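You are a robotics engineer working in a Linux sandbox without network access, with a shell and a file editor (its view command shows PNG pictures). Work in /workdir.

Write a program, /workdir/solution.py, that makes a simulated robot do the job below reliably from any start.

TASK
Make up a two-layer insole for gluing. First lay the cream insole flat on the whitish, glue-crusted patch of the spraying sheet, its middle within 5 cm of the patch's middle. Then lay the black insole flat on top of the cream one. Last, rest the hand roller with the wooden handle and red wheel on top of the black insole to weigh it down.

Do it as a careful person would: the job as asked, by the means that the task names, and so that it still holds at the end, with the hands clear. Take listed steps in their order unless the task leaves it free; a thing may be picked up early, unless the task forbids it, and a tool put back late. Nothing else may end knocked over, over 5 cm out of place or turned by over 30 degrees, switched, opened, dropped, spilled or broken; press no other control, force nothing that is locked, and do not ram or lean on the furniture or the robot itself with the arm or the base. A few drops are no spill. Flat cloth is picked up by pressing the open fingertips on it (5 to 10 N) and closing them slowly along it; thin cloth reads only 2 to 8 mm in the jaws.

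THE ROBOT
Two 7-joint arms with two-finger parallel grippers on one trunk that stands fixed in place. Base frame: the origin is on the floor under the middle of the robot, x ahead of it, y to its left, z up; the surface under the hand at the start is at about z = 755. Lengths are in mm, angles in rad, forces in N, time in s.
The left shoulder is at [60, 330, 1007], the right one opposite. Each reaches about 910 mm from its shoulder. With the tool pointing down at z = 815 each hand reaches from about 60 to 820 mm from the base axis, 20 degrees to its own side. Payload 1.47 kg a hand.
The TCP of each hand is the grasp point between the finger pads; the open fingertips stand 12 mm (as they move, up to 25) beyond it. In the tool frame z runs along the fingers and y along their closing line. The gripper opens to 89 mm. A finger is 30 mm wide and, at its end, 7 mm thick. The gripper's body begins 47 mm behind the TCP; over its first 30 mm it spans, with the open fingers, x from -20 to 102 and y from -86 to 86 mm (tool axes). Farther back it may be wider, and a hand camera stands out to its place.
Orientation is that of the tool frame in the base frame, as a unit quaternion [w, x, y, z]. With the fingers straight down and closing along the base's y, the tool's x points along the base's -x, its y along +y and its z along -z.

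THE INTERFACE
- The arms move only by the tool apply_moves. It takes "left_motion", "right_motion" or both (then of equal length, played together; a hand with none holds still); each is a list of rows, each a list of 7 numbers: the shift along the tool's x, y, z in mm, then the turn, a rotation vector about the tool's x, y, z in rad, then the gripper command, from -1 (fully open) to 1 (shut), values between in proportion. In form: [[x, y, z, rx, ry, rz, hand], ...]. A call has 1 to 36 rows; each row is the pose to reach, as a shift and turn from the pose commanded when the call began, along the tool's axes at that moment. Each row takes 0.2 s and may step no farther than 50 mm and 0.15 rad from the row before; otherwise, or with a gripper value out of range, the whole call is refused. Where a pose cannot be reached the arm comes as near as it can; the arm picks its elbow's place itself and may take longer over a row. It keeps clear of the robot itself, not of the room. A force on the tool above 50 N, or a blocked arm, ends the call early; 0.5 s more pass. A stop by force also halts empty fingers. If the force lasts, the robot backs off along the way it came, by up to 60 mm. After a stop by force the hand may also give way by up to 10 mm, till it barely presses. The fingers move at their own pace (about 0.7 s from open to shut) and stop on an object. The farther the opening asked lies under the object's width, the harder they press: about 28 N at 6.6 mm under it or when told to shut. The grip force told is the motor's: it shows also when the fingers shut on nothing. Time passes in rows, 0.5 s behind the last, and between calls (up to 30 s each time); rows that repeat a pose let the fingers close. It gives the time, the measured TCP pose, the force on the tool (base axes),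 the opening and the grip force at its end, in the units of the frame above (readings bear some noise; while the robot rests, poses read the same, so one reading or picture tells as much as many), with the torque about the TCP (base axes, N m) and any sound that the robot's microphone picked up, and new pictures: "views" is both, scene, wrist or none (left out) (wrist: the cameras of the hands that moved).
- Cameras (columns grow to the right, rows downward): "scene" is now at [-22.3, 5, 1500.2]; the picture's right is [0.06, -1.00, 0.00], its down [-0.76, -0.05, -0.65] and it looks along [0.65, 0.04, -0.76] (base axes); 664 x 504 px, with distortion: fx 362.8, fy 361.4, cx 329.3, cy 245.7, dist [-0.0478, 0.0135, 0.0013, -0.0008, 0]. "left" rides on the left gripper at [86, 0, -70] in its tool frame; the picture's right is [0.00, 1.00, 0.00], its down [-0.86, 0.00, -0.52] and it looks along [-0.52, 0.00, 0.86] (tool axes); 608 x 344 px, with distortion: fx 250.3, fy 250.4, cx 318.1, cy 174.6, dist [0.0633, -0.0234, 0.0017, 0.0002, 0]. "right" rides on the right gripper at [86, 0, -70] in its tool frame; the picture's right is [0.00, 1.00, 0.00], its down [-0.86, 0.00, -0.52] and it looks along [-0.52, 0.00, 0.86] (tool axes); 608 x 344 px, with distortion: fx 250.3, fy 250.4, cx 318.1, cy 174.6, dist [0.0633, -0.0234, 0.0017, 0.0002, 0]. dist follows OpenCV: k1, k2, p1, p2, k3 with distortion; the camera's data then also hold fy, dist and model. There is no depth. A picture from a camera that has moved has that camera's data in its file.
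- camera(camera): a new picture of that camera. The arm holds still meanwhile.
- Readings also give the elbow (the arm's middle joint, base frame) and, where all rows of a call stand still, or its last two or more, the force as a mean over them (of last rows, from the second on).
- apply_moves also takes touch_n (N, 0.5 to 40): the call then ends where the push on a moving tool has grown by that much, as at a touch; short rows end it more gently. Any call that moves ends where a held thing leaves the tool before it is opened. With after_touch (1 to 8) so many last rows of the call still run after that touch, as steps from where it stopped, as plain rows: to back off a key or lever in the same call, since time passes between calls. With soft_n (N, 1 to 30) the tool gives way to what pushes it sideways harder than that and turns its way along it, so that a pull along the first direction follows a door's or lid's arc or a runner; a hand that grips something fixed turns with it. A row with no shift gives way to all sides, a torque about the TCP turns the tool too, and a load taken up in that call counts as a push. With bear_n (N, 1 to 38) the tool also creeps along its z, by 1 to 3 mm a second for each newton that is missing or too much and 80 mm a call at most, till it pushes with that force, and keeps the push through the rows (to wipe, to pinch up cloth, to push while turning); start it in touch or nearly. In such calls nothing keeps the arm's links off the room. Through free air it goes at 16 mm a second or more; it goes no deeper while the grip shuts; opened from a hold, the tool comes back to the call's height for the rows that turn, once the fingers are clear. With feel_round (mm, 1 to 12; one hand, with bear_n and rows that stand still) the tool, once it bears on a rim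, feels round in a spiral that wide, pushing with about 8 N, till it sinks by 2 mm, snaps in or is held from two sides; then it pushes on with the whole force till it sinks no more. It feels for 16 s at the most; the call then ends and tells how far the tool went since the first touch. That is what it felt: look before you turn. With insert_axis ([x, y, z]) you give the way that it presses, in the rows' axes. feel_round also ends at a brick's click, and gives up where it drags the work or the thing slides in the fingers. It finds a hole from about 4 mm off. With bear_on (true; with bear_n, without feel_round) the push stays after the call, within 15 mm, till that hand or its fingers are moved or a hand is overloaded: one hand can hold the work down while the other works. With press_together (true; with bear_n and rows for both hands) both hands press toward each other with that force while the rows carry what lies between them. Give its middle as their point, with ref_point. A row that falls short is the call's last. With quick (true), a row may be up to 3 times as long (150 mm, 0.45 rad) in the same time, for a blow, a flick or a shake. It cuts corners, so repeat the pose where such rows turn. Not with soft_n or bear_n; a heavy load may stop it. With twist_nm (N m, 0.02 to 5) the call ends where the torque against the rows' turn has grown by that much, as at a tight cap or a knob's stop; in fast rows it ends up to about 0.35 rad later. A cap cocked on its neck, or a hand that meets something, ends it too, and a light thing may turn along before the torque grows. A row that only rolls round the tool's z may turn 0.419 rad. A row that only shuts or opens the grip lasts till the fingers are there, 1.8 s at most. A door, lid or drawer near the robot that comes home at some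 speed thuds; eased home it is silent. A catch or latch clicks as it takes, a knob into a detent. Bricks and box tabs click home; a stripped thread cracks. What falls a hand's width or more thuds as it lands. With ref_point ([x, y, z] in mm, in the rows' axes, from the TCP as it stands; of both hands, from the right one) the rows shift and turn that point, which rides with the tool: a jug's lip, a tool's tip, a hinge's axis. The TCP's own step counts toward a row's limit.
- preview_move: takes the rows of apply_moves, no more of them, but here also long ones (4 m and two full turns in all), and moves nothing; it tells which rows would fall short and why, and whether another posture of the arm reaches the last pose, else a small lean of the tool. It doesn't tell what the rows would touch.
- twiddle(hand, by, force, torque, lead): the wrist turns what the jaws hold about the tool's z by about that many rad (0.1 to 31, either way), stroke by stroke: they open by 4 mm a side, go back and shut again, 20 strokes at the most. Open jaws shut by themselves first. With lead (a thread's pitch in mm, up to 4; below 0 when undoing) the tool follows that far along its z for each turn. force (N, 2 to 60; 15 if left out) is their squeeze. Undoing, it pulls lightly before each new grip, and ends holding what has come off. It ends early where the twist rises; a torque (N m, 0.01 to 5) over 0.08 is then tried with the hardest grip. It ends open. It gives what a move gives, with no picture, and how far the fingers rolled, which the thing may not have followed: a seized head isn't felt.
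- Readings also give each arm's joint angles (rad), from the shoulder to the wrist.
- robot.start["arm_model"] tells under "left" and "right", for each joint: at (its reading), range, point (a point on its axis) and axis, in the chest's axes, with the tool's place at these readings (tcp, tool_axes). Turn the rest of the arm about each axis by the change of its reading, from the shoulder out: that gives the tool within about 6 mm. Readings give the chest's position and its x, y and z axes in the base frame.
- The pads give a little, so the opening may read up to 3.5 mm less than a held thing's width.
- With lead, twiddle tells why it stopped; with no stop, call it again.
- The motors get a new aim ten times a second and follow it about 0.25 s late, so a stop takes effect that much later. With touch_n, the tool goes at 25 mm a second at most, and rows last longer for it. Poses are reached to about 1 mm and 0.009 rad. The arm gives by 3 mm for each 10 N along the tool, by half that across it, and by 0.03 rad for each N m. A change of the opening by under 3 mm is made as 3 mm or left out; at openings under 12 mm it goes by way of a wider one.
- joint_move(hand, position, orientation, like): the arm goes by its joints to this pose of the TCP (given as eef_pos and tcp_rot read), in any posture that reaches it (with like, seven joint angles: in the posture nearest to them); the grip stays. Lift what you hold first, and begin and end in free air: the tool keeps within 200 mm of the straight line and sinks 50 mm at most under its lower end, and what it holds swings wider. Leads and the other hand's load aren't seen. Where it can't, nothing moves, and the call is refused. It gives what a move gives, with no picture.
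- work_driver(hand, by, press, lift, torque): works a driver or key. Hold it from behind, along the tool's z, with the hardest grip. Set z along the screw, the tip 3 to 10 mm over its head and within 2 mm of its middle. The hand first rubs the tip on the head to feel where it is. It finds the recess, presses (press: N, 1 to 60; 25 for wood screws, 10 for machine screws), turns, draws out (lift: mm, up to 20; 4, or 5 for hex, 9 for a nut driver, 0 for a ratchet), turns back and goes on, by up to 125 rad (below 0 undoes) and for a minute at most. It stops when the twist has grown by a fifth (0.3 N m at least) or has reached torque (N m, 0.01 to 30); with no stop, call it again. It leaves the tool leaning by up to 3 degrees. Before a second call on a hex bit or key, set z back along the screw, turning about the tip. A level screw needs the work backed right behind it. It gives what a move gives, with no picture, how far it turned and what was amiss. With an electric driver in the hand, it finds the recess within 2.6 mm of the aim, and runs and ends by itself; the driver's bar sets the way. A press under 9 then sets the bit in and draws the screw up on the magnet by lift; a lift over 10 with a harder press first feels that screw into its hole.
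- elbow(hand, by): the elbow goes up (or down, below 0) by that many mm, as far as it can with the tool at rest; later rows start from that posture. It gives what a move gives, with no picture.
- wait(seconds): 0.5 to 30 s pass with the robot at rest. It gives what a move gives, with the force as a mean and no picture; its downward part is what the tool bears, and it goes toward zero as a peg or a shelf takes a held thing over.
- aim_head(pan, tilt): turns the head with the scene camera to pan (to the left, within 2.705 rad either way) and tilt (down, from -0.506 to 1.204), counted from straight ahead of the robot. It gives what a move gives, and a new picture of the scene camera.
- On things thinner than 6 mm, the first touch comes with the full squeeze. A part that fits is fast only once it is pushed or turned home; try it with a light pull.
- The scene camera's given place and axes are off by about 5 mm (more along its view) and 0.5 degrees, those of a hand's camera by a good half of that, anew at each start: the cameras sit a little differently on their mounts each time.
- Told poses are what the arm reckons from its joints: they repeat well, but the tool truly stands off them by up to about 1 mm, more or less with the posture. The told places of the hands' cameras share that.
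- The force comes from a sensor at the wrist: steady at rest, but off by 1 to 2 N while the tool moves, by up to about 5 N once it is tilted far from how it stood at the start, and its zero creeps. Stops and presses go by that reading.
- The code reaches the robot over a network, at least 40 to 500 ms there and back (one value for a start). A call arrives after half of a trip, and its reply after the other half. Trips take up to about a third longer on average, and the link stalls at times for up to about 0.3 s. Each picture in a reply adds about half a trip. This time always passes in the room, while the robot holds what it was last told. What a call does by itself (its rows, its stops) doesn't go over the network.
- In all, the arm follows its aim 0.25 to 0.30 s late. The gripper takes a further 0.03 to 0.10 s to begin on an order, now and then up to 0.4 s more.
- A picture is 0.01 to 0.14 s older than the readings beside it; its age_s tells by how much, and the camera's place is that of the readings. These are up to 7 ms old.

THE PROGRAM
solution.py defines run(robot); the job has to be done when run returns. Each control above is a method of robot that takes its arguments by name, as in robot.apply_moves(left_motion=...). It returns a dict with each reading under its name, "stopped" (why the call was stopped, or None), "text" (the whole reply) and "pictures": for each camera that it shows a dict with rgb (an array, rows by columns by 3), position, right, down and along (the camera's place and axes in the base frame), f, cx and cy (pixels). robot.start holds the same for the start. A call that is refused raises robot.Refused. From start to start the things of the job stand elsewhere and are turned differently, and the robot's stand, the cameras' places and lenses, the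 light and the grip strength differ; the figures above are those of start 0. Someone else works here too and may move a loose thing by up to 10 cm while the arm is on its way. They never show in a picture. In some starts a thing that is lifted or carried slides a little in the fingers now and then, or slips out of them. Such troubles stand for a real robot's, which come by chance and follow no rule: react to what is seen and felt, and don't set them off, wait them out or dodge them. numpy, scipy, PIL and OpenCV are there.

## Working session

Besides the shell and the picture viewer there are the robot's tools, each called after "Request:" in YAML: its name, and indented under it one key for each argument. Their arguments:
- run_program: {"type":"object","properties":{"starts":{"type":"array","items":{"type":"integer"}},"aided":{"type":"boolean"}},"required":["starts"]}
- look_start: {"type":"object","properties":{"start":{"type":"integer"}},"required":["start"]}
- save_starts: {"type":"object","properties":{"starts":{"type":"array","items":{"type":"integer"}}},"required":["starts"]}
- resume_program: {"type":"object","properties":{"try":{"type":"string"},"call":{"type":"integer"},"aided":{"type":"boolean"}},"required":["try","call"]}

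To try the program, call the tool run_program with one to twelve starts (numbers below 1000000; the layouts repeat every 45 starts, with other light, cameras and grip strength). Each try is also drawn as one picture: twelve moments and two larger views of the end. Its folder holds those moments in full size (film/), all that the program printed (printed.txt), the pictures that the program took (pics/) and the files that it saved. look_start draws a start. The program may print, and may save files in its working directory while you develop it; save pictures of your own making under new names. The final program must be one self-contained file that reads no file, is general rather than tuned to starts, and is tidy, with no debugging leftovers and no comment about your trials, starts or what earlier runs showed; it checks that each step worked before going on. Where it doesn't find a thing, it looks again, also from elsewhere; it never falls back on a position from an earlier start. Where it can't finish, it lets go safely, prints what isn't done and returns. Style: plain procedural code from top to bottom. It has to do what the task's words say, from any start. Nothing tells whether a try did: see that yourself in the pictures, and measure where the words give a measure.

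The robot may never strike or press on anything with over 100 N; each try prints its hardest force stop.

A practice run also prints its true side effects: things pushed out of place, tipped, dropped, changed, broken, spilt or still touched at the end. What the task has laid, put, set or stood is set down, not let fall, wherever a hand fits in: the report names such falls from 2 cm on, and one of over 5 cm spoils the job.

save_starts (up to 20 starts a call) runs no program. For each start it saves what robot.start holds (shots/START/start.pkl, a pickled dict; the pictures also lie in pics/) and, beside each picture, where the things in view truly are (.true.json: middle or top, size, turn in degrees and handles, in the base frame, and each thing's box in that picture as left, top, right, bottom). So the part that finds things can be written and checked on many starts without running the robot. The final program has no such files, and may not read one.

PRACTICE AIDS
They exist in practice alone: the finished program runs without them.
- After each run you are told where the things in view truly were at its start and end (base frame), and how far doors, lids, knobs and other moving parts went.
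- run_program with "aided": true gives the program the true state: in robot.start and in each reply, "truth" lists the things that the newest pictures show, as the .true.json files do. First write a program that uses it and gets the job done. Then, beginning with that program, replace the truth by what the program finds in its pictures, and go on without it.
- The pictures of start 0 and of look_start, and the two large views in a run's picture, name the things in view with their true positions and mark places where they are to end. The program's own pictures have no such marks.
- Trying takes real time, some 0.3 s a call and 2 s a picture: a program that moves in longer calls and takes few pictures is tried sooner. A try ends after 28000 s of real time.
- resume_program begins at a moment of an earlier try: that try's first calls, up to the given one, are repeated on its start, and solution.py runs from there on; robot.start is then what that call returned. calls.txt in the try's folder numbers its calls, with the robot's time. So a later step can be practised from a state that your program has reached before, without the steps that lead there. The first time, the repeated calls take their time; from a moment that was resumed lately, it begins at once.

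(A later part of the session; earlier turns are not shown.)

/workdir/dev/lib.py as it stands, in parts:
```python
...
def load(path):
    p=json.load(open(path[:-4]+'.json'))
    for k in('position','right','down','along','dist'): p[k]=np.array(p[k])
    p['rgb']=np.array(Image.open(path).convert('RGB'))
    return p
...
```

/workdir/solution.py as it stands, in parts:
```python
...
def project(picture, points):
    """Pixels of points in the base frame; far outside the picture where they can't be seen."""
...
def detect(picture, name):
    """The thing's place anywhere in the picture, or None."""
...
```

Request:
run_program:
  starts: [35,36,37,38,39,40,41,42,43,44]
  aided: false

```text
start 35: the program ran to its end; ended at 281 s after 135 calls; force stops 0; side effects: none; picture: runs/027_start35/film.png
truly, at the start (base frame, mm): medium foam insole middle [696.0, 326.0, 755.0], turned -179.0 degrees; spraying sheet top [785.0, 135.0, 755.0], turned -90.0 degrees; large black foam insole middle [634.0, 664.0, 758.0], turned -88.0 degrees; hand roller middle [390.0, 142.0, 763.0], turned 4.0 degrees; roller wheel middle [467.0, 146.0, 769.0], turned to -0.0 degrees (shut 0.0, open 360.0); spray width knob middle [527.0, 62.0, 765.0], turned to 180.0 degrees (shut 0.0, open 180.0); glue flow knob middle [527.0, 39.0, 765.0], turned to 360.0 degrees (shut 0.0, open 360.0); glue spray gun middle [618.0, 22.0, 771.0], turned 21.0 degrees; spray gun trigger middle [624.0, 24.0, 771.0], turned to -0.0 degrees (shut 0.0, open 16.0); crumpled film scrap middle [718.0, -109.0, 755.0]; rubber band middle [784.0, -28.0, 756.0], turned -75.0 degrees
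truly, at the end (base frame, mm): medium foam insole middle [774.0, 151.0, 756.0], turned 165.0 degrees; spraying sheet top [785.0, 135.0, 755.0], turned -90.0 degrees; large black foam insole middle [772.0, 153.0, 759.0], turned 165.0 degrees; hand roller middle [783.0, 146.0, 774.0], turned 163.0 degrees; roller wheel middle [709.0, 169.0, 779.0], turned to 9.0 degrees (shut 0.0, open 360.0); spray gun trigger middle [624.0, 24.0, 771.0], turned to -0.0 degrees (shut 0.0, open 16.0); glue spray gun middle [618.0, 22.0, 771.0], turned 21.0 degrees; spray width knob middle [527.0, 62.0, 765.0], turned to 180.0 degrees (shut 0.0, open 180.0); rubber band middle [784.0, -28.0, 756.0], turned -75.0 degrees; glue flow knob middle [527.0, 39.0, 765.0], turned to 360.0 degrees (shut 0.0, open 360.0); rubber band middle [827.0, -31.0, 756.0], turned -75.0 degrees; crumpled film scrap middle [718.0, -109.0, 755.0]; blue air hose middle [591.0, -499.0, 797.0]; lid middle [1122.0, 184.0, 866.0], turned -90.0 degrees; spray can middle [1121.0, 133.0, 835.0], turned -102.0 degrees; small bottle middle [1122.0, 184.0, 813.0], turned -90.0 degrees
truly, parts that move: roller wheel turns from 0 (shut) to 360 (open) degrees: -0 at the start, -0.1 to 9 on the way, 9 at the end; spray width knob turns from 0 (shut) to 180 (open) degrees: 180 at the start, 180 to 180 on the way, 180 at the end; glue flow knob turns from 0 (shut) to 360 (open) degrees: 360 at the start, 360 to 360 on the way, 360 at the end; spray gun trigger turns from 0 (shut) to 16 (open) degrees: -0 at the start, -0 to -0 on the way, -0 at the end
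Setback with the black insole: it is not where it was seen
Setback with the black insole: stopped in row 23 (left hand): the held thing left the tool; the commanded pose is now the measured one
Setback with the roller: stopped in row 21 (left hand): the held thing left the tool; the commanded pose is now the measured one
Done: the cream insole lies on the patch, the black one on it, the roller on top.

start 36: the program ran to its end; ended at 244 s after 124 calls; force stops 0; side effects: none; picture: runs/027_start36/film.png
truly, at the start (base frame, mm): medium foam insole middle [746.0, 226.0, 755.0], turned -179.0 degrees; spraying sheet top [835.0, 35.0, 755.0], turned -90.0 degrees; large black foam insole middle [682.0, 425.0, 758.0], turned -156.0 degrees; hand roller middle [467.0, 37.0, 763.0], turned 121.0 degrees; spray width knob middle [577.0, -38.0, 765.0], turned to 180.0 degrees (shut 0.0, open 180.0); glue flow knob middle [577.0, -61.0, 765.0], turned to 360.0 degrees (shut 0.0, open 360.0); roller wheel middle [428.0, 104.0, 769.0], turned to -0.0 degrees (shut 0.0, open 360.0); glue spray gun middle [668.0, -77.0, 771.0], turned 21.0 degrees; spray gun trigger middle [674.0, -76.0, 771.0], turned to -0.0 degrees (shut 0.0, open 16.0)
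truly, at the end (base frame, mm): medium foam insole middle [825.0, 55.0, 756.0], turned 163.0 degrees; spraying sheet top [835.0, 35.0, 755.0], turned -90.0 degrees; large black foam insole middle [823.0, 56.0, 759.0], turned 164.0 degrees; hand roller middle [820.0, 56.0, 774.0], turned 162.0 degrees; roller wheel middle [747.0, 81.0, 780.0], turned to 5.5 degrees (shut 0.0, open 360.0); spray gun trigger middle [674.0, -76.0, 771.0], turned to -0.0 degrees (shut 0.0, open 16.0); glue spray gun middle [668.0, -77.0, 771.0], turned 21.0 degrees; spray width knob middle [577.0, -38.0, 765.0], turned to 180.0 degrees (shut 0.0, open 180.0); glue flow knob middle [577.0, -61.0, 765.0], turned to 360.0 degrees (shut 0.0, open 360.0); rubber band middle [834.0, -128.0, 756.0], turned -75.0 degrees; rubber band middle [877.0, -131.0, 756.0], turned -75.0 degrees; crumpled film scrap middle [768.0, -209.0, 755.0]; blue air hose middle [641.0, -599.0, 797.0]; spray can middle [1171.0, 33.0, 835.0], turned -102.0 degrees; small bottle middle [1172.0, 84.0, 813.0], turned -90.0 degrees; dusty bag of rags middle [1135.0, -91.0, 794.0], turned -98.0 degrees
truly, parts that move: spray width knob turns from 0 (shut) to 180 (open) degrees: 180 at the start, 180 to 180 on the way, 180 at the end; glue flow knob turns from 0 (shut) to 360 (open) degrees: 360 at the start, 360 to 360 on the way, 360 at the end; roller wheel turns from 0 (shut) to 360 (open) degrees: -0 at the start, -0.4 to 5.5 on the way, 5.5 at the end; spray gun trigger turns from 0 (shut) to 16 (open) degrees: -0 at the start, -0 to -0 on the way, -0 at the end
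Setback with the black insole: stopped in row 18 (left hand): the held thing left the tool; the commanded pose is now the measured one
Setback with the black insole: stopped in row 7 (left hand): the held thing left the tool; the commanded pose is now the measured one
Done: the cream insole lies on the patch, the black one on it, the roller on top.

start 37: the program ran to its end; ended at 196 s after 86 calls; force stops 0; side effects: none; picture: runs/027_start37/film.png
truly, at the start (base frame, mm): medium foam insole middle [696.0, 276.0, 755.0], turned -179.0 degrees; spraying sheet top [785.0, 85.0, 755.0], turned -90.0 degrees; large black foam insole middle [719.0, 471.0, 758.0], turned -75.0 degrees; hand roller middle [310.0, 103.0, 763.0], turned -109.0 degrees; glue spray gun middle [618.0, -27.0, 771.0], turned 21.0 degrees; glue flow knob middle [527.0, -11.0, 765.0], turned to 360.0 degrees (shut 0.0, open 360.0); spray width knob middle [527.0, 12.0, 765.0], turned to 180.0 degrees (shut 0.0, open 180.0); spray gun trigger middle [624.0, -26.0, 771.0], turned to -0.0 degrees (shut 0.0, open 16.0); crumpled film scrap middle [718.0, -159.0, 755.0]; rubber band middle [784.0, -78.0, 756.0], turned -75.0 degrees; roller wheel middle [284.0, 30.0, 769.0], turned to -0.0 degrees (shut 0.0, open 360.0); rubber band middle [827.0, -81.0, 756.0], turned -75.0 degrees; yellow glue hose middle [769.0, -356.0, 901.0]
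truly, at the end (base frame, mm): medium foam insole middle [778.0, 105.0, 756.0], turned 165.0 degrees; spraying sheet top [785.0, 85.0, 755.0], turned -90.0 degrees; large black foam insole middle [781.0, 107.0, 759.0], turned 166.0 degrees; hand roller middle [794.0, 100.0, 774.0], turned 163.0 degrees; roller wheel middle [721.0, 124.0, 780.0], turned to 1.4 degrees (shut 0.0, open 360.0); spray gun trigger middle [624.0, -26.0, 771.0], turned to -0.0 degrees (shut 0.0, open 16.0); glue spray gun middle [618.0, -27.0, 771.0], turned 21.0 degrees; rubber band middle [784.0, -78.0, 756.0], turned -75.0 degrees; spray width knob middle [527.0, 12.0, 765.0], turned to 180.0 degrees (shut 0.0, open 180.0); glue flow knob middle [527.0, -11.0, 765.0], turned to 360.0 degrees (shut 0.0, open 360.0); rubber band middle [827.0, -81.0, 756.0], turned -75.0 degrees; crumpled film scrap middle [718.0, -159.0, 755.0]; blue air hose middle [591.0, -549.0, 797.0]; lid middle [1122.0, 134.0, 866.0], turned -90.0 degrees; spray can middle [1121.0, 83.0, 835.0], turned -102.0 degrees; small bottle middle [1122.0, 134.0, 813.0], turned -90.0 degrees
truly, parts that move: glue flow knob turns from 0 (shut) to 360 (open) degrees: 360 at the start, 360 to 360 on the way, 360 at the end; spray width knob turns from 0 (shut) to 180 (open) degrees: 180 at the start, 180 to 180 on the way, 180 at the end; spray gun trigger turns from 0 (shut) to 16 (open) degrees: -0 at the start, -0 to -0 on the way, -0 at the end; roller wheel turns from 0 (shut) to 360 (open) degrees: -0 at the start, -1.4 to 1.6 on the way, 1.4 at the end
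Done: the cream insole lies on the patch, the black one on it, the roller on top.

start 38: the program ran to its end; ended at 251 s after 115 calls; force stops 0; side effects: none; picture: runs/027_start38/film.png
truly, at the start (base frame, mm): medium foam insole middle [696.0, 276.0, 755.0], turned -179.0 degrees; spraying sheet top [785.0, 85.0, 755.0], turned -90.0 degrees; large black foam insole middle [705.0, 608.0, 758.0], turned -24.0 degrees; hand roller middle [257.0, -23.0, 763.0], turned 101.0 degrees; spray width knob middle [527.0, 12.0, 765.0], turned to 180.0 degrees (shut 0.0, open 180.0); glue flow knob middle [527.0, -11.0, 765.0], turned to 360.0 degrees (shut 0.0, open 360.0); glue spray gun middle [618.0, -28.0, 771.0], turned 21.0 degrees; spray gun trigger middle [624.0, -26.0, 771.0], turned to -0.0 degrees (shut 0.0, open 16.0); roller wheel middle [244.0, 53.0, 769.0], turned to -0.0 degrees (shut 0.0, open 360.0); crumpled film scrap middle [718.0, -159.0, 755.0]; rubber band middle [784.0, -78.0, 756.0], turned -75.0 degrees
truly, at the end (base frame, mm): medium foam insole middle [775.0, 104.0, 756.0], turned 162.0 degrees; spraying sheet top [785.0, 85.0, 755.0], turned -90.0 degrees; large black foam insole middle [774.0, 107.0, 759.0], turned 162.0 degrees; hand roller middle [782.0, 101.0, 774.0], turned 159.0 degrees; roller wheel middle [710.0, 129.0, 780.0], turned to 4.1 degrees (shut 0.0, open 360.0); spray gun trigger middle [624.0, -26.0, 771.0], turned to -0.0 degrees (shut 0.0, open 16.0); glue spray gun middle [618.0, -28.0, 771.0], turned 21.0 degrees; rubber band middle [784.0, -78.0, 756.0], turned -75.0 degrees; spray width knob middle [527.0, 12.0, 765.0], turned to 180.0 degrees (shut 0.0, open 180.0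); glue flow knob middle [527.0, -11.0, 765.0], turned to 360.0 degrees (shut 0.0, open 360.0); rubber band middle [827.0, -81.0, 756.0], turned -75.0 degrees; crumpled film scrap middle [718.0, -159.0, 755.0]; blue air hose middle [591.0, -549.0, 797.0]; spray can middle [1121.0, 83.0, 835.0], turned -102.0 degrees; small bottle middle [1122.0, 134.0, 813.0], turned -90.0 degrees; dusty bag of rags middle [1085.0, -41.0, 794.0], turned -98.0 degrees
truly, parts that move: spray width knob turns from 0 (shut) to 180 (open) degrees: 180 at the start, 180 to 180 on the way, 180 at the end; glue flow knob turns from 0 (shut) to 360 (open) degrees: 360 at the start, 360 to 360 on the way, 360 at the end; spray gun trigger turns from 0 (shut) to 16 (open) degrees: -0 at the start, -0 to -0 on the way, -0 at the end; roller wheel turns from 0 (shut) to 360 (open) degrees: -0 at the start, -1.9 to 4.1 on the way, 4.1 at the end
Done: the cream insole lies on the patch, the black one on it, the roller on top.

start 39: the program ran to its end; ended at 265 s after 137 calls; force stops 0; side effects: none; picture: runs/027_start39/film.png
truly, at the start (base frame, mm): medium foam insole middle [696.0, 226.0, 755.0], turned -179.0 degrees; spraying sheet top [785.0, 35.0, 755.0], turned -90.0 degrees; large black foam insole middle [622.0, 486.0, 758.0], turned 35.0 degrees; hand roller middle [391.0, -76.0, 763.0], turned 59.0 degrees; roller wheel middle [432.0, -10.0, 769.0], turned to -0.0 degrees (shut 0.0, open 360.0); spray width knob middle [527.0, -38.0, 765.0], turned to 180.0 degrees (shut 0.0, open 180.0); glue flow knob middle [527.0, -61.0, 765.0], turned to 360.0 degrees (shut 0.0, open 360.0); glue spray gun middle [618.0, -78.0, 771.0], turned 21.0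 degrees; spray gun trigger middle [624.0, -76.0, 771.0], turned to -0.0 degrees (shut 0.0, open 16.0); crumpled film scrap middle [718.0, -209.0, 755.0]
truly, at the end (base frame, mm): spraying sheet top [785.0, 35.0, 755.0], turned -90.0 degrees; large black foam insole middle [775.0, 50.0, 759.0], turned 158.0 degrees; hand roller middle [778.0, 42.0, 774.0], turned 156.0 degrees; roller wheel middle [708.0, 74.0, 780.0], turned to 5.0 degrees (shut 0.0, open 360.0); spray gun trigger middle [624.0, -76.0, 771.0], turned to -0.0 degrees (shut 0.0, open 16.0); glue spray gun middle [618.0, -78.0, 771.0], turned 21.0 degrees; rubber band middle [784.0, -128.0, 756.0], turned -75.0 degrees; spray width knob middle [527.0, -38.0, 765.0], turned to 180.0 degrees (shut 0.0, open 180.0); rubber band middle [827.0, -131.0, 756.0], turned -75.0 degrees; glue flow knob middle [527.0, -61.0, 765.0], turned to 360.0 degrees (shut 0.0, open 360.0); crumpled film scrap middle [718.0, -209.0, 755.0]; blue air hose middle [591.0, -599.0, 797.0]; spray can middle [1121.0, 33.0, 835.0], turned -102.0 degrees; dusty bag of rags middle [1085.0, -91.0, 794.0], turned -98.0 degrees; blue crate lid middle [658.0, -445.0, 757.0], turned -90.0 degrees; woven sack of foam blanks middle [708.0, -441.0, 824.0], turned -89.0 degrees
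truly, parts that move: roller wheel turns from 0 (shut) to 360 (open) degrees: -0 at the start, -0.1 to 5 on the way, 5 at the end; spray width knob turns from 0 (shut) to 180 (open) degrees: 180 at the start, 180 to 180 on the way, 180 at the end; glue flow knob turns from 0 (shut) to 360 (open) degrees: 360 at the start, 360 to 360 on the way, 360 at the end; spray gun trigger turns from 0 (shut) to 16 (open) degrees: -0 at the start, -0 to -0 on the way, -0 at the end
Setback with the black insole: it is not where it was seen
Setback with the black insole: stopped in row 12 (left hand): the held thing left the tool; the commanded pose is now the measured one
Done: the cream insole lies on the patch, the black one on it, the roller on top.

start 40: the program ran to its end; ended at 244 s after 113 calls; force stops 0; side effects: none; picture: runs/027_start40/film.png
truly, at the start (base frame, mm): medium foam insole middle [696.0, 276.0, 755.0], turned -179.0 degrees; spraying sheet top [785.0, 85.0, 755.0], turned -90.0 degrees; large black foam insole middle [617.0, 460.0, 758.0], turned -64.0 degrees; hand roller middle [362.0, 216.0, 763.0], turned -56.0 degrees; glue flow knob middle [527.0, -11.0, 765.0], turned to 360.0 degrees (shut 0.0, open 360.0); spray width knob middle [527.0, 12.0, 765.0], turned to 180.0 degrees (shut 0.0, open 180.0); glue spray gun middle [618.0, -28.0, 771.0], turned 21.0 degrees; spray gun trigger middle [624.0, -26.0, 771.0], turned to -0.0 degrees (shut 0.0, open 16.0); roller wheel middle [404.0, 152.0, 769.0], turned to -0.0 degrees (shut 0.0, open 360.0); crumpled film scrap middle [718.0, -159.0, 755.0]; rubber band middle [784.0, -78.0, 756.0], turned -75.0 degrees
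truly, at the end (base frame, mm): medium foam insole middle [774.0, 101.0, 756.0], turned 164.0 degrees; spraying sheet top [785.0, 85.0, 755.0], turned -90.0 degrees; large black foam insole middle [770.0, 104.0, 759.0], turned 164.0 degrees; hand roller middle [780.0, 99.0, 774.0], turned 161.0 degrees; roller wheel middle [707.0, 124.0, 780.0], turned to -1.5 degrees (shut 0.0, open 360.0); spray gun trigger middle [624.0, -26.0, 771.0], turned to -0.0 degrees (shut 0.0, open 16.0); glue spray gun middle [618.0, -28.0, 771.0], turned 21.0 degrees; rubber band middle [784.0, -78.0, 756.0], turned -75.0 degrees; spray width knob middle [527.0, 12.0, 765.0], turned to 180.0 degrees (shut 0.0, open 180.0); glue flow knob middle [527.0, -11.0, 765.0], turned to 360.0 degrees (shut 0.0, open 360.0); rubber band middle [827.0, -81.0, 756.0], turned -75.0 degrees; crumpled film scrap middle [718.0, -159.0, 755.0]; blue air hose middle [591.0, -549.0, 797.0]; spray can button middle [1121.0, 83.0, 924.0], slid to -0.0 (shut 0.0, open 3.0); spray can middle [1121.0, 83.0, 835.0], turned -102.0 degrees; small bottle middle [1122.0, 134.0, 813.0], turned -90.0 degrees
truly, parts that move: glue flow knob turns from 0 (shut) to 360 (open) degrees: 360 at the start, 360 to 360 on the way, 360 at the end; spray width knob turns from 0 (shut) to 180 (open) degrees: 180 at the start, 180 to 180 on the way, 180 at the end; spray gun trigger turns from 0 (shut) to 16 (open) degrees: -0 at the start, -0 to -0 on the way, -0 at the end; roller wheel turns from 0 (shut) to 360 (open) degrees: -0 at the start, -1.7 to 0.8 on the way, -1.5 at the end; spray can button slides from 0 (shut) to 3 (open) mm: -0 at the start, -0 to -0 on the way, -0 at the end
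Done: the cream insole lies on the patch, the black one on it, the roller on top.

start 41: the program ran to its end; ended at 347 s after 185 calls; force stops 0; side effects: none; picture: runs/027_start41/film.png
truly, at the start (base frame, mm): medium foam insole middle [696.0, 276.0, 755.0], turned -179.0 degrees; spraying sheet top [785.0, 85.0, 755.0], turned -90.0 degrees; large black foam insole middle [753.0, 544.0, 758.0], turned 121.0 degrees; hand roller middle [282.0, 106.0, 763.0], turned 86.0 degrees; glue flow knob middle [527.0, -11.0, 765.0], turned to 360.0 degrees (shut 0.0, open 360.0); spray width knob middle [527.0, 12.0, 765.0], turned to 180.0 degrees (shut 0.0, open 180.0); glue spray gun middle [618.0, -28.0, 771.0], turned 21.0 degrees; spray gun trigger middle [624.0, -26.0, 771.0], turned to -0.0 degrees (shut 0.0, open 16.0); roller wheel middle [288.0, 183.0, 769.0], turned to -0.0 degrees (shut 0.0, open 360.0); crumpled film scrap middle [718.0, -159.0, 755.0]; rubber band middle [784.0, -78.0, 756.0], turned -75.0 degrees; rubber band middle [827.0, -81.0, 756.0], turned -75.0 degrees
truly, at the end (base frame, mm): medium foam insole middle [781.0, 104.0, 756.0], turned 163.0 degrees; spraying sheet top [785.0, 85.0, 755.0], turned -90.0 degrees; large black foam insole middle [779.0, 101.0, 759.0], turned 161.0 degrees; hand roller middle [790.0, 92.0, 774.0], turned 158.0 degrees; roller wheel middle [719.0, 121.0, 780.0], turned to 4.0 degrees (shut 0.0, open 360.0); spray gun trigger middle [624.0, -26.0, 771.0], turned to -0.0 degrees (shut 0.0, open 16.0); glue spray gun middle [618.0, -28.0, 771.0], turned 21.0 degrees; rubber band middle [784.0, -78.0, 756.0], turned -75.0 degrees; spray width knob middle [527.0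, 12.0, 765.0], turned to 180.0 degrees (shut 0.0, open 180.0); rubber band middle [827.0, -81.0, 756.0], turned -75.0 degrees; glue flow knob middle [527.0, -11.0, 765.0], turned to 360.0 degrees (shut 0.0, open 360.0); crumpled film scrap middle [718.0, -159.0, 755.0]; blue air hose middle [591.0, -549.0, 797.0]; spray can button middle [1121.0, 83.0, 924.0], slid to -0.0 (shut 0.0, open 3.0); spray can middle [1121.0, 83.0, 835.0], turned -102.0 degrees; small bottle middle [1122.0, 134.0, 813.0], turned -90.0 degrees
truly, parts that move: glue flow knob turns from 0 (shut) to 360 (open) degrees: 360 at the start, 360 to 360 on the way, 360 at the end; spray width knob turns from 0 (shut) to 180 (open) degrees: 180 at the start, 180 to 180 on the way, 180 at the end; spray gun trigger turns from 0 (shut) to 16 (open) degrees: -0 at the start, -0 to -0 on the way, -0 at the end; roller wheel turns from 0 (shut) to 360 (open) degrees: -0 at the start, -9.2 to 4 on the way, 4 at the end; spray can button slides from 0 (shut) to 3 (open) mm: -0 at the start, -0 to -0 on the way, -0 at the end
Setback with the cream insole: stopped in row 12 (left hand): the held thing left the tool; the commanded pose is now the measured one
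Setback with the black insole: stopped in row 8 (left hand): the held thing left the tool; the commanded pose is now the measured one
Setback with the roller: stopped in row 13 (left hand): the held thing left the tool; the commanded pose is now the measured one
Setback with the roller: stopped in row 9 (left hand): the held thing left the tool; the commanded pose is now the measured one
Setback with the roller: stopped in row 8 (left hand): the held thing left the tool; the commanded pose is now the measured one
Done: the cream insole lies on the patch, the black one on it, the roller on top.

start 42: the program ran to its end; ended at 282 s after 135 calls; force stops 0; side effects: none; picture: runs/027_start42/film.png
truly, at the start (base frame, mm): medium foam insole middle [746.0, 276.0, 755.0], turned -179.0 degrees; spraying sheet top [835.0, 85.0, 755.0], turned -90.0 degrees; large black foam insole middle [824.0, 435.0, 758.0], turned -28.0 degrees; hand roller middle [372.0, 271.0, 763.0], turned 133.0 degrees; glue flow knob middle [577.0, -11.0, 765.0], turned to 360.0 degrees (shut 0.0, open 360.0); spray width knob middle [577.0, 11.0, 765.0], turned to 180.0 degrees (shut 0.0, open 180.0); glue spray gun middle [668.0, -28.0, 771.0], turned 21.0 degrees; spray gun trigger middle [674.0, -26.0, 771.0], turned to -0.0 degrees (shut 0.0, open 16.0); roller wheel middle [320.0, 328.0, 769.0], turned to 0.0 degrees (shut 0.0, open 360.0); crumpled film scrap middle [768.0, -159.0, 755.0]; rubber band middle [834.0, -78.0, 756.0], turned -75.0 degrees; rubber band middle [877.0, -81.0, 756.0], turned -75.0 degrees
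truly, at the end (base frame, mm): spraying sheet top [835.0, 85.0, 755.0], turned -90.0 degrees; large black foam insole middle [823.0, 101.0, 759.0], turned 162.0 degrees; hand roller middle [830.0, 93.0, 774.0], turned 160.0 degrees; roller wheel middle [758.0, 120.0, 780.0], turned to -12.0 degrees (shut 0.0, open 360.0); spray gun trigger middle [674.0, -26.0, 771.0], turned to -0.0 degrees (shut 0.0, open 16.0); glue spray gun middle [668.0, -28.0, 771.0], turned 21.0 degrees; spray width knob middle [577.0, 11.0, 765.0], turned to 180.0 degrees (shut 0.0, open 180.0); rubber band middle [834.0, -78.0, 756.0], turned -75.0 degrees; glue flow knob middle [577.0, -11.0, 765.0], turned to 360.0 degrees (shut 0.0, open 360.0); rubber band middle [877.0, -81.0, 756.0], turned -75.0 degrees; crumpled film scrap middle [768.0, -159.0, 755.0]; blue air hose middle [641.0, -549.0, 797.0]; spray can middle [1171.0, 83.0, 835.0], turned -102.0 degrees; small bottle middle [1172.0, 134.0, 813.0], turned -90.0 degrees; dusty bag of rags middle [1135.0, -41.0, 794.0], turned -98.0 degrees
truly, parts that move: glue flow knob turns from 0 (shut) to 360 (open) degrees: 360 at the start, 360 to 360 on the way, 360 at the end; spray width knob turns from 0 (shut) to 180 (open) degrees: 180 at the start, 180 to 180 on the way, 180 at the end; spray gun trigger turns from 0 (shut) to 16 (open) degrees: -0 at the start, -0 to -0 on the way, -0 at the end; roller wheel turns from 0 (shut) to 360 (open) degrees: 0 at the start, -21.9 to 0 on the way, -12 at the end
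Setback with the roller: it is slipping out of the fingers
Setback with the roller: it is not where it was seen
Done: the cream insole lies on the patch, the black one on it, the roller on top.

start 43: the program ran to its end; ended at 282 s after 136 calls; force stops 0; side effects: none; picture: runs/027_start43/film.png
truly, at the start (base frame, mm): medium foam insole middle [696.0, 276.0, 755.0], turned -179.0 degrees; spraying sheet top [785.0, 85.0, 755.0], turned -90.0 degrees; large black foam insole middle [879.0, 625.0, 758.0], turned 75.0 degrees; hand roller middle [283.0, 148.0, 763.0], turned -41.0 degrees; spray width knob middle [527.0, 12.0, 765.0], turned to 180.0 degrees (shut 0.0, open 180.0); glue flow knob middle [527.0, -11.0, 765.0], turned to 360.0 degrees (shut 0.0, open 360.0); glue spray gun middle [618.0, -28.0, 771.0], turned 21.0 degrees; roller wheel middle [341.0, 97.0, 769.0], turned to -0.0 degrees (shut 0.0, open 360.0); spray gun trigger middle [624.0, -26.0, 771.0], turned to -0.0 degrees (shut 0.0, open 16.0); crumpled film scrap middle [718.0, -159.0, 755.0]; rubber band middle [784.0, -78.0, 756.0], turned -75.0 degrees; rubber band middle [827.0, -81.0, 756.0], turned -75.0 degrees
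truly, at the end (base frame, mm): medium foam insole middle [773.0, 101.0, 756.0], turned 162.0 degrees; spraying sheet top [785.0, 85.0, 755.0], turned -90.0 degrees; large black foam insole middle [771.0, 100.0, 759.0], turned 163.0 degrees; hand roller middle [780.0, 88.0, 774.0], turned 160.0 degrees; roller wheel middle [708.0, 115.0, 780.0], turned to 7.7 degrees (shut 0.0, open 360.0); spray gun trigger middle [624.0, -26.0, 771.0], turned to -0.0 degrees (shut 0.0, open 16.0); glue spray gun middle [618.0, -28.0, 771.0], turned 21.0 degrees; rubber band middle [784.0, -78.0, 756.0], turned -75.0 degrees; spray width knob middle [527.0, 12.0, 765.0], turned to 180.0 degrees (shut 0.0, open 180.0); glue flow knob middle [527.0, -11.0, 765.0], turned to 360.0 degrees (shut 0.0, open 360.0); rubber band middle [827.0, -81.0, 756.0], turned -75.0 degrees; crumpled film scrap middle [718.0, -159.0, 755.0]; blue air hose middle [591.0, -549.0, 797.0]; spray can middle [1121.0, 83.0, 835.0], turned -102.0 degrees; small bottle middle [1122.0, 134.0, 813.0], turned -90.0 degrees; dusty bag of rags middle [1085.0, -41.0, 794.0], turned -98.0 degrees
truly, parts that move: spray width knob turns from 0 (shut) to 180 (open) degrees: 180 at the start, 180 to 180 on the way, 180 at the end; glue flow knob turns from 0 (shut) to 360 (open) degrees: 360 at the start, 360 to 360 on the way, 360 at the end; roller wheel turns from 0 (shut) to 360 (open) degrees: -0 at the start, -0.9 to 7.7 on the way, 7.7 at the end; spray gun trigger turns from 0 (shut) to 16 (open) degrees: -0 at the start, -0 to -0 on the way, -0 at the end
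Done: the cream insole lies on the patch, the black one on it, the roller on top.

start 44: the program ran to its end; ended at 218 s after 93 calls; force stops 0; side effects: none; picture: runs/027_start44/film.png
truly, at the start (base frame, mm): medium foam insole middle [696.0, 276.0, 755.0], turned -179.0 degrees; spraying sheet top [785.0, 85.0, 755.0], turned -90.0 degrees; large black foam insole middle [726.0, 643.0, 758.0], turned -62.0 degrees; hand roller middle [351.0, 190.0, 763.0], turned -153.0 degrees; spray width knob middle [527.0, 12.0, 765.0], turned to 180.0 degrees (shut 0.0, open 180.0); glue flow knob middle [527.0, -11.0, 765.0], turned to 360.0 degrees (shut 0.0, open 360.0); glue spray gun middle [618.0, -27.0, 771.0], turned 21.0 degrees; spray gun trigger middle [624.0, -26.0, 771.0], turned to -0.0 degrees (shut 0.0, open 16.0); roller wheel middle [282.0, 156.0, 769.0], turned to -0.0 degrees (shut 0.0, open 360.0); crumpled film scrap middle [718.0, -159.0, 755.0]; rubber band middle [784.0, -78.0, 756.0], turned -75.0 degrees; rubber band middle [827.0, -81.0, 756.0], turned -75.0 degrees
truly, at the end (base frame, mm): medium foam insole middle [773.0, 103.0, 756.0], turned 164.0 degrees; spraying sheet top [785.0, 85.0, 755.0], turned -90.0 degrees; large black foam insole middle [771.0, 106.0, 759.0], turned 164.0 degrees; hand roller middle [779.0, 100.0, 774.0], turned 161.0 degrees; roller wheel middle [706.0, 126.0, 780.0], turned to 1.6 degrees (shut 0.0, open 360.0); spray gun trigger middle [624.0, -26.0, 771.0], turned to -0.0 degrees (shut 0.0, open 16.0); glue spray gun middle [618.0, -27.0, 771.0], turned 21.0 degrees; rubber band middle [784.0, -78.0, 756.0], turned -75.0 degrees; spray width knob middle [527.0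, 12.0, 765.0], turned to 180.0 degrees (shut 0.0, open 180.0); glue flow knob middle [527.0, -11.0, 765.0], turned to 360.0 degrees (shut 0.0, open 360.0); rubber band middle [827.0, -81.0, 756.0], turned -75.0 degrees; crumpled film scrap middle [718.0, -159.0, 755.0]; blue air hose middle [591.0, -549.0, 797.0]; spray can middle [1121.0, 83.0, 835.0], turned -102.0 degrees; small bottle middle [1122.0, 134.0, 813.0], turned -90.0 degrees; dusty bag of rags middle [1085.0, -41.0, 794.0], turned -98.0 degrees
truly, parts that move: spray width knob turns from 0 (shut) to 180 (open) degrees: 180 at the start, 180 to 180 on the way, 180 at the end; glue flow knob turns from 0 (shut) to 360 (open) degrees: 360 at the start, 360 to 360 on the way, 360 at the end; spray gun trigger turns from 0 (shut) to 16 (open) degrees: -0 at the start, -0 to -0 on the way, -0 at the end; roller wheel turns from 0 (shut) to 360 (open) degrees: -0 at the start, -0 to 1.6 on the way, 1.6 at the end; extractor fan blades turns from 0 (shut) to 360 (open) degrees: 0 at the start, 0 to 0 on the way, 0 at the end
Done: the cream insole lies on the patch, the black one on it, the roller on top.
```

View /workdir/runs/027_start39/film.png

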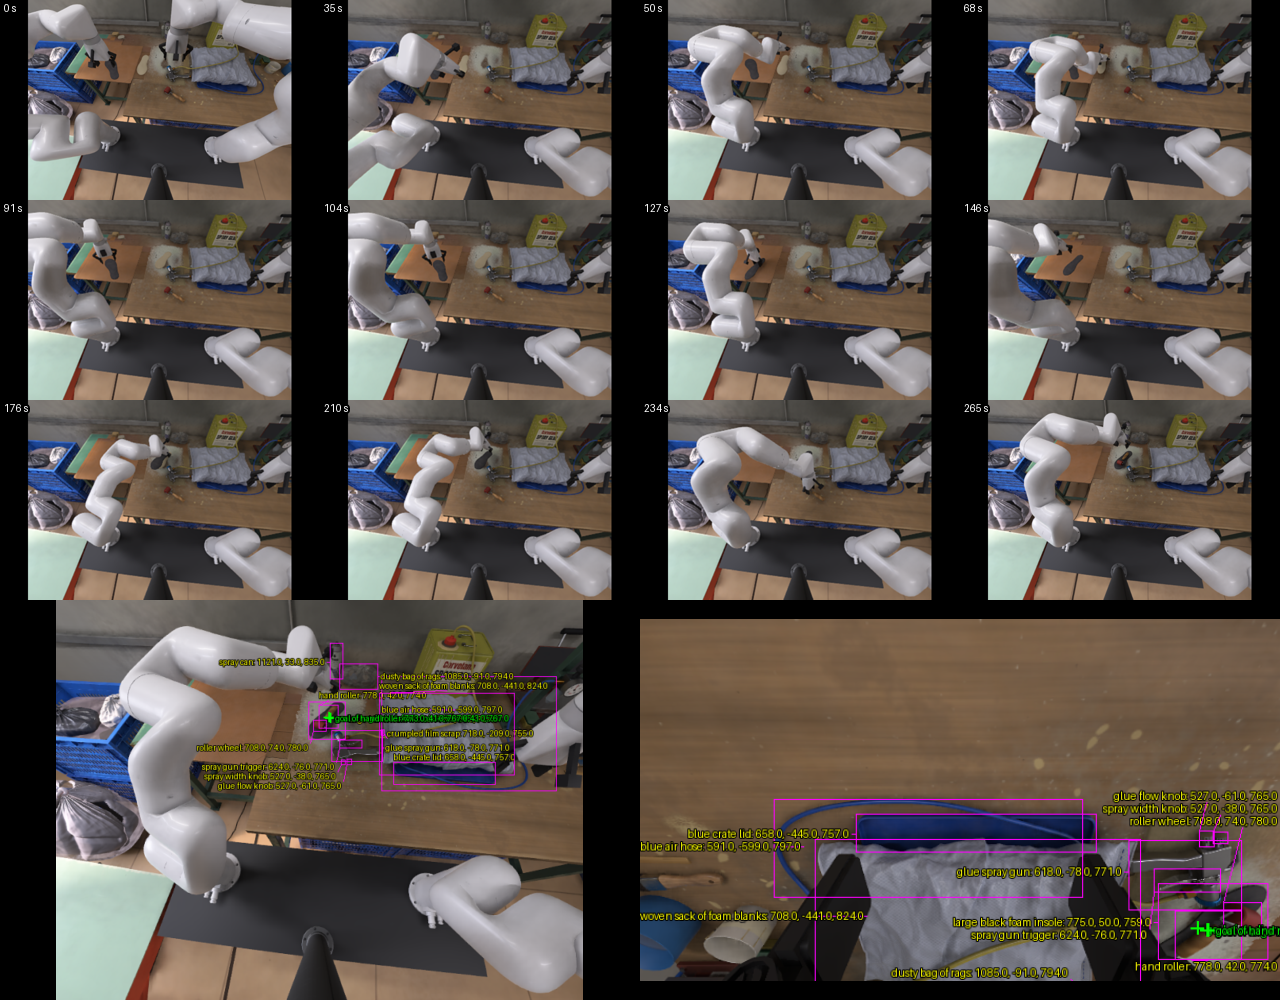

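View /workdir/runs/027_start42/film.png

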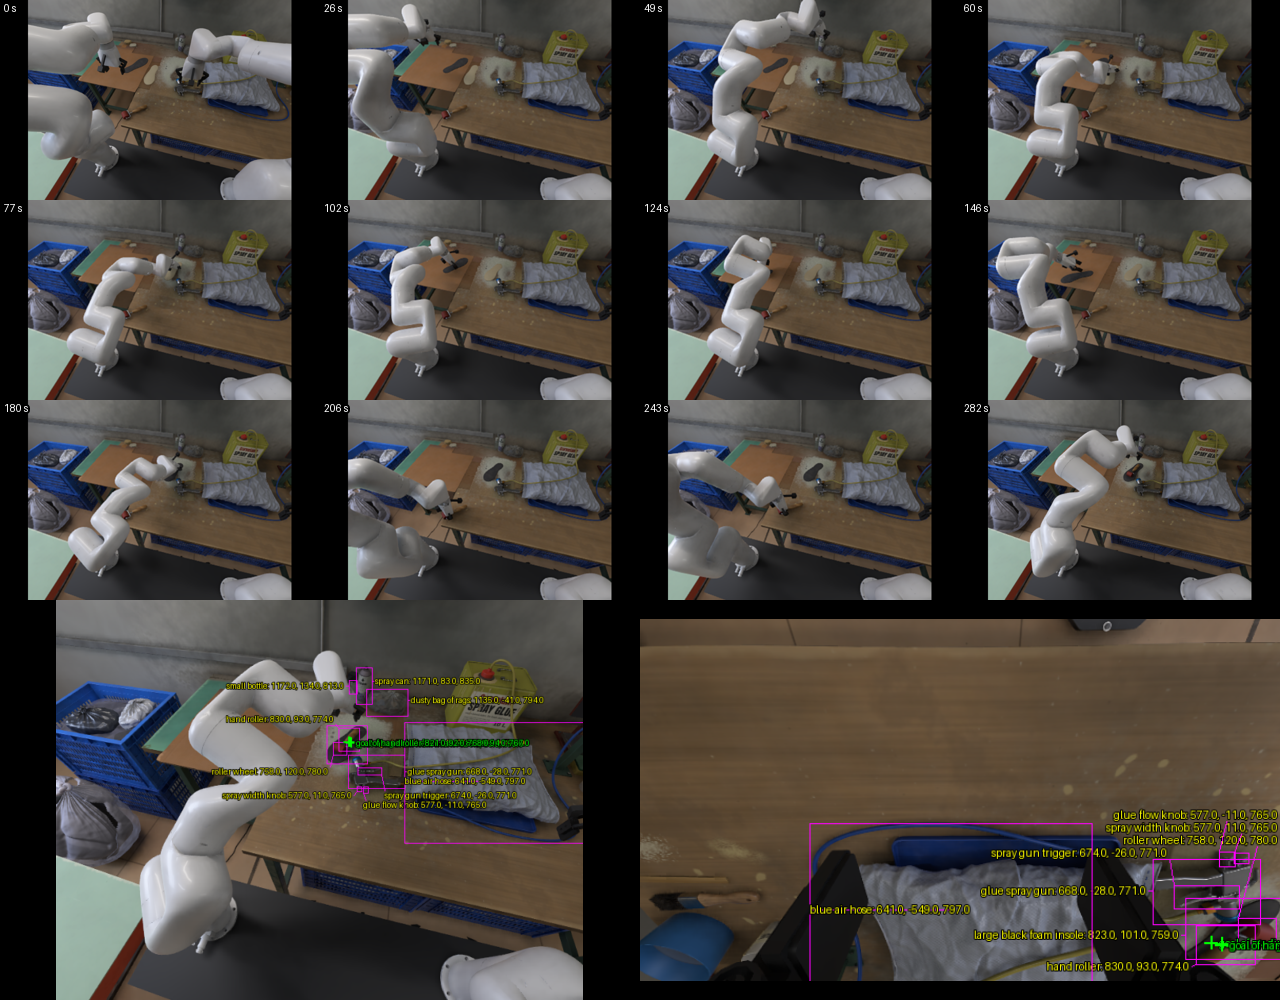

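```bash
cd /workdir/runs; ls 027_start39 027_start39/film; ls 027_start39/pics | tr '\n' ' '; echo; ls 027_start42/pics | tr '\n' ' '; echo; cat 027_start39/printed.txt; head -c 1500 027_start39/calls.txt
```

```text
027_start39:
calls.txt
film
film.png
pics
printed.txt
solution.py

027_start39/film:
00_0s.png
01_35s.png
02_50s.png
03_68s.png
04_91s.png
05_104s.png
06_127s.png
07_146s.png
08_176s.png
09_210s.png
10_234s.png
11_265s.png
000_left.json 000_left.png 000_right.json 000_right.png 000_scene.json 000_scene.png 006_left.json 006_left.png 009_left.json 009_left.png 012_left.json 012_left.png 015_left.json 015_left.png 017_left.json 017_left.png 019_left.json 019_left.png 023_left.json 023_left.png 025_left.json 025_left.png 034_left.json 034_left.png 043_left.json 043_left.png 048_left.json 048_left.png 052_left.json 052_left.png 054_left.json 054_left.png 059_left.json 059_left.png 063_left.json 063_left.png 065_left.json 065_left.png 073_left.json 073_left.png 082_left.json 082_left.png 089_left.json 089_left.png 092_left.json 092_left.png 094_left.json 094_left.png 102_left.json 102_left.png 112_left.json 112_left.png 115_left.json 115_left.png 118_left.json 118_left.png 125_left.json 125_left.png 133_left.json 133_left.png 138_left.json 138_left.png 142_left.json 142_left.png 144_left.json 144_left.png 148_left.json 148_left.png 165_left.json 165_left.png 
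000_left.json 000_left.png 000_right.json 000_right.png 000_scene.json 000_scene.png 007_left.json 007_left.png 010_left.json 010_left.png 013_left.json 013_left.png 016_left.json 016_left.png 018_left.json 018_left.png 021_left.json 021_left.png 025_left.json 025_left.png 027_left.json 027_left.png 036_left.json 036_left.png 045_left.json 045_left.png 050_left.json 050_left.png 054_left.json 054_left.png 056_left.json 056_left.png 065_left.json 065_left.png 075_left.json 075_left.png 081_left.json 081_left.png 084_left.json 084_left.png 087_left.json 087_left.png 095_left.json 095_left.png 103_left.json 103_left.png 108_left.json 108_left.png 112_left.json 112_left.png 114_left.json 114_left.png 118_left.json 118_left.png 129_left.json 129_left.png 132_left.json 132_left.png 134_left.json 134_left.png 139_left.json 139_left.png 142_left.json 142_left.png 144_left.json 144_left.png 149_left.json 149_left.png 165_left.json 165_left.png 
Setback with the black insole: it is not where it was seen
Setback with the black insole: stopped in row 12 (left hand): the held thing left the tool; the commanded pose is now the measured one
Done: the cream insole lies on the patch, the black one on it, the roller on top.
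1 3.2 s apply_moves
2 5.0 s apply_moves
3 8.8 s joint_move
4 12.8 s apply_moves
5 12.9 s camera
6 24.9 s apply_moves
7 25.0 s camera
8 34.9 s apply_moves
9 35.0 s camera
10 41.1 s apply_moves
11 41.2 s camera
12 44.0 s apply_moves
13 44.1 s camera
14 45.9 s apply_moves
15 46.0 s camera
16 49.8 s apply_moves
17 51.0 s apply_moves
18 51.1 s camera
19 52.3 s apply_moves
20 52.4 s camera
21 53.6 s apply_moves
22 56.0 s apply_moves
23 57.3 s apply_moves
24 59.3 s apply_moves
25 60.3 s apply_moves
26 62.3 s apply_moves
27 62.4 s camera
28 66.0 s apply_moves
29 68.0 s apply_moves
30 71.4 s apply_moves
31 73.4 s apply_moves
32 74.4 s apply_moves
33 77.2 s apply_moves
34 77.3 s camera
35 80.3 s apply_moves
36 81.7 s apply_moves
37 84.8 s apply_moves
38 84.9 s camera
39 91.4 s apply_moves
40 92.8 s apply_moves
41 92.8 s camera
42 94.0 s apply_moves
43 94.1 s camera
44 95.5 s apply_moves
45 96.7 s apply_moves
46 100.1 s apply_moves
47 100.2 s camera
48 104.0 s apply_moves
49 105.4 s apply_moves
50 105.5 s camera
51 106.7 s apply_moves
52 106.8 s camera
53 108.0 s apply_moves
54 109.9 s apply_moves
55 111.3 s apply_moves
56 113.1 s apply_moves
57 114.1 s apply_moves
58 115.3 s apply_moves
59 115.3 s camera
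60 118.2 s apply_moves
61 119.2 s apply_moves
62 127.0 s apply_moves
63 128.8 s apply_moves
64 129.8 s apply_moves
65 132.1 s apply_moves
66 132.2 s camera
67 135.8 s apply_moves
68 137.3 s apply_moves
69 141.9 s apply_moves
70 146.5 s apply_moves
71 146.5 s camera
72 150.2 s apply_mov
```

```bash
cd /workdir; cat > /tmp/mont.py <<'E'
import sys, glob, json, numpy as np, cv2
sys.path.insert(0,'/workdir')
import solution as S
patch={35:(785,135),36:(835,35),37:(785,85),38:(785,85),39:(785,35),40:(785,85),41:(785,85),42:(835,85),43:(785,85),44:(785,85)}
cols=[]
for s,p in patch.items():
    tiles=[]
    for f in sorted(glob.glob(f'runs/027_start{s}/pics/*_left.json')):
        d=json.load(open(f))
        pic={k:(np.array(v) if isinstance(v,list) else v) for k,v in d.items()}
        if 'f' not in pic: pic['f']=pic['fx']
        pos=pic['position']; al=pic['along']
        h=pos[2]-755
        hit=pos[:2]-al[:2]*h/al[2]
        if not(280<h<320) or np.linalg.norm(hit-p)>90: continue
        im=cv2.imread(f[:-5]+'.png')
        t=np.arange(-160,160,1.0)
        x,y=np.meshgrid(p[0]-t,p[1]-t*0.78,indexing='ij')
        px=S.project(pic,np.dstack([x,y,np.full_like(x,760)]))
        m=cv2.resize(cv2.remap(im,px,None,cv2.INTER_LINEAR),(180,230))
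        m=np.clip(m*(150/np.percentile(m,85)),0,255).astype(np.uint8)
        cv2.circle(m,(90,115),36,(0,255,0),1)
        cv2.putText(m,f'{s}:{f.split("/")[-1][:3]}',(3,14),0,0.45,(0,255,255),1)
        tiles.append(m)
    print(s,len(tiles))
    pick=tiles if len(tiles)==3 else None
    cols.append(tiles)
n=max(map(len,cols))
cols=[np.vstack(c+[np.zeros_like(c[0])]*(n-len(c))) for c in cols]
cv2.imwrite('/tmp/final_montage.png',np.hstack(cols))
E
python /tmp/mont.py
```

```text
35 3
36 3
37 3
38 3
39 4
40 3
41 4
42 3
43 3
44 3
```

View /tmp/final_montage.png

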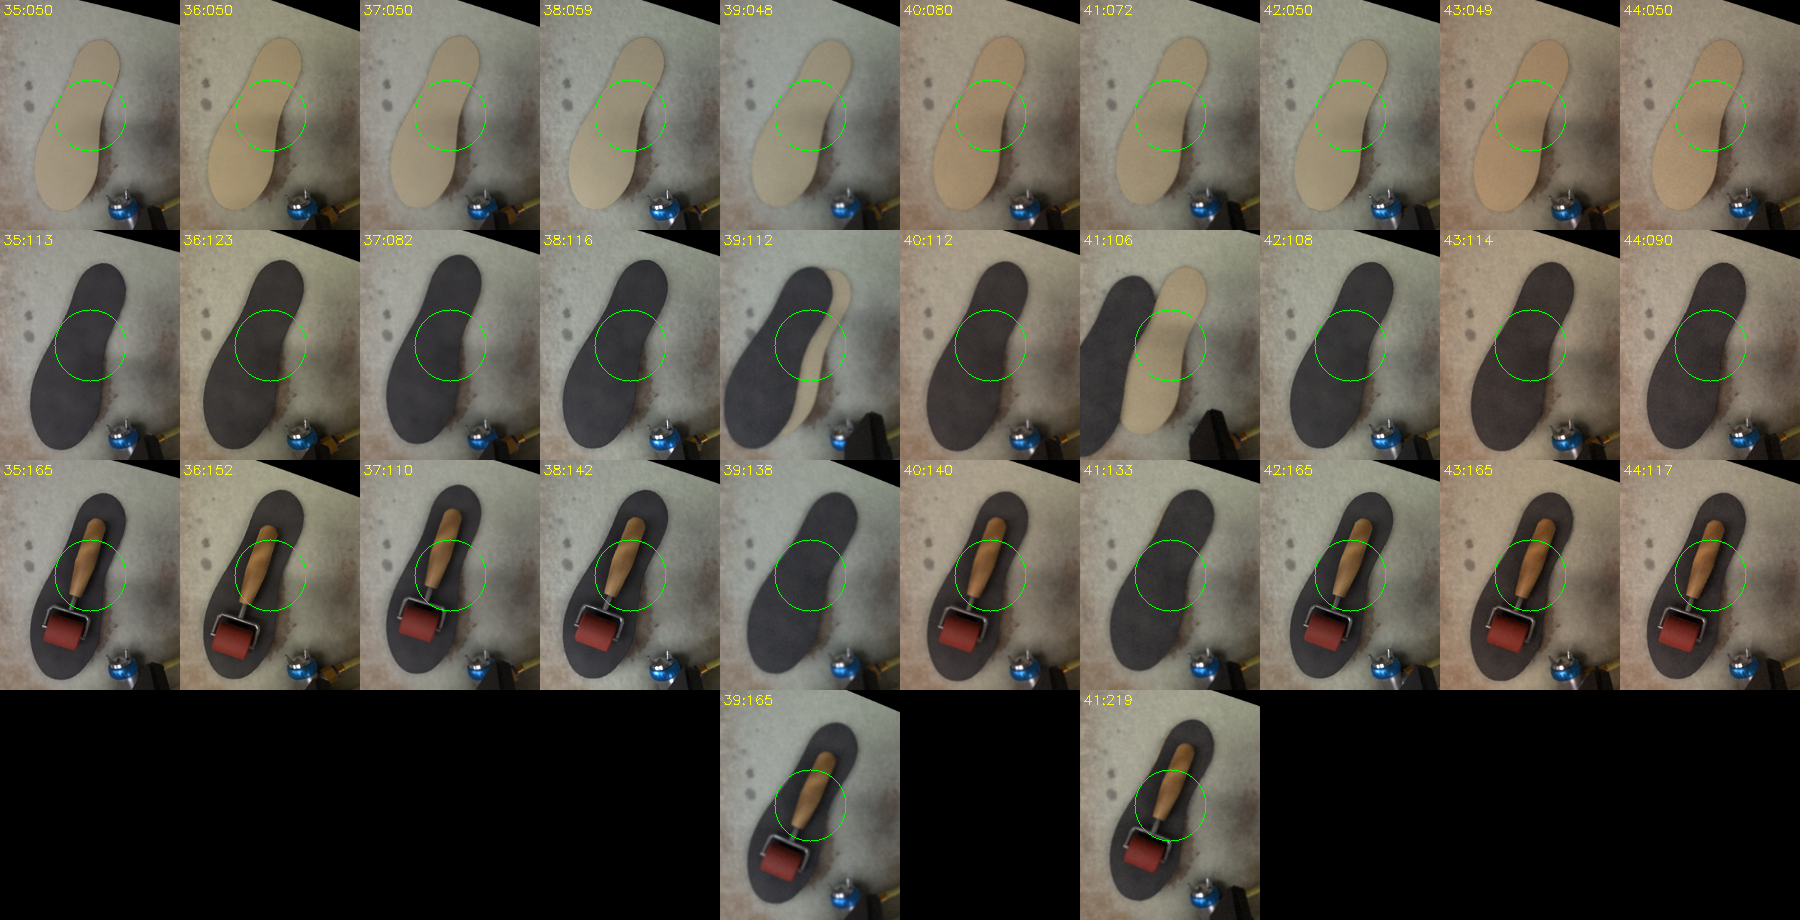

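```bash
cd /workdir; cat > /tmp/meas.py <<'E'
import sys, json, numpy as np, cv2
sys.path.insert(0,'/workdir')
import solution as S
patch={35:(785,135),36:(835,35),37:(785,85),38:(785,85),39:(785,35),40:(785,85),41:(785,85),42:(835,85),43:(785,85),44:(785,85)}
cream={35:(774,151),36:(825,55),37:(778,105),38:(775,104),40:(774,101),41:(781,104),43:(773,101),44:(773,103)}
first={35:'050',36:'050',37:'050',38:'059',39:'048',40:'080',41:'072',42:'050',43:'049',44:'050'}
for s,p in patch.items():
    f=f'runs/027_start{s}/pics/{first[s]}_left'
    pic={k:(np.array(v) if isinstance(v,list) else v) for k,v in json.load(open(f+'.json')).items()}
    pic.setdefault('f',pic.get('fx'))
    r,g,b=cv2.split(np.log(cv2.GaussianBlur(np.float32(cv2.imread(f+'.png')[...,::-1]),(0,0),.8)+6))
    pic['colour']=np.dstack([(r+g+b)/3,r-g,b-g]); pic['free']=np.ones(r.shape,np.uint8)
    pl=S.detect(pic,'cream')
    print(s,'picture: %.0f mm'%np.linalg.norm(pl[:2]-p), 'true end:', '%.0f mm'%np.linalg.norm(np.subtract(cream[s],p)) if s in cream else 'hidden')
E
python /tmp/meas.py; cmp solution.py runs/027_start44/solution.py && echo same file; grep -h Setback runs/027_*/printed.txt | sed 's/stopped in row [0-9]* //' | sort | uniq -c; grep -nE "open\(|truth|pickle|imwrite" solution.py
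```

```text
35 picture: 23 mm true end: 19 mm
36 picture: 25 mm true end: 22 mm
37 picture: 24 mm true end: 21 mm
38 picture: 23 mm true end: 21 mm
39 picture: 16 mm true end: hidden
40 picture: 20 mm true end: 19 mm
41 picture: 15 mm true end: 19 mm
42 picture: 18 mm true end: hidden
43 picture: 19 mm true end: 20 mm
44 picture: 23 mm true end: 22 mm
same file
      5 Setback with the black insole: (left hand): the held thing left the tool; the commanded pose is now the measured one
      2 Setback with the black insole: it is not where it was seen
      1 Setback with the cream insole: (left hand): the held thing left the tool; the commanded pose is now the measured one
      4 Setback with the roller: (left hand): the held thing left the tool; the commanded pose is now the measured one
      1 Setback with the roller: it is not where it was seen
      1 Setback with the roller: it is slipping out of the fingers
```

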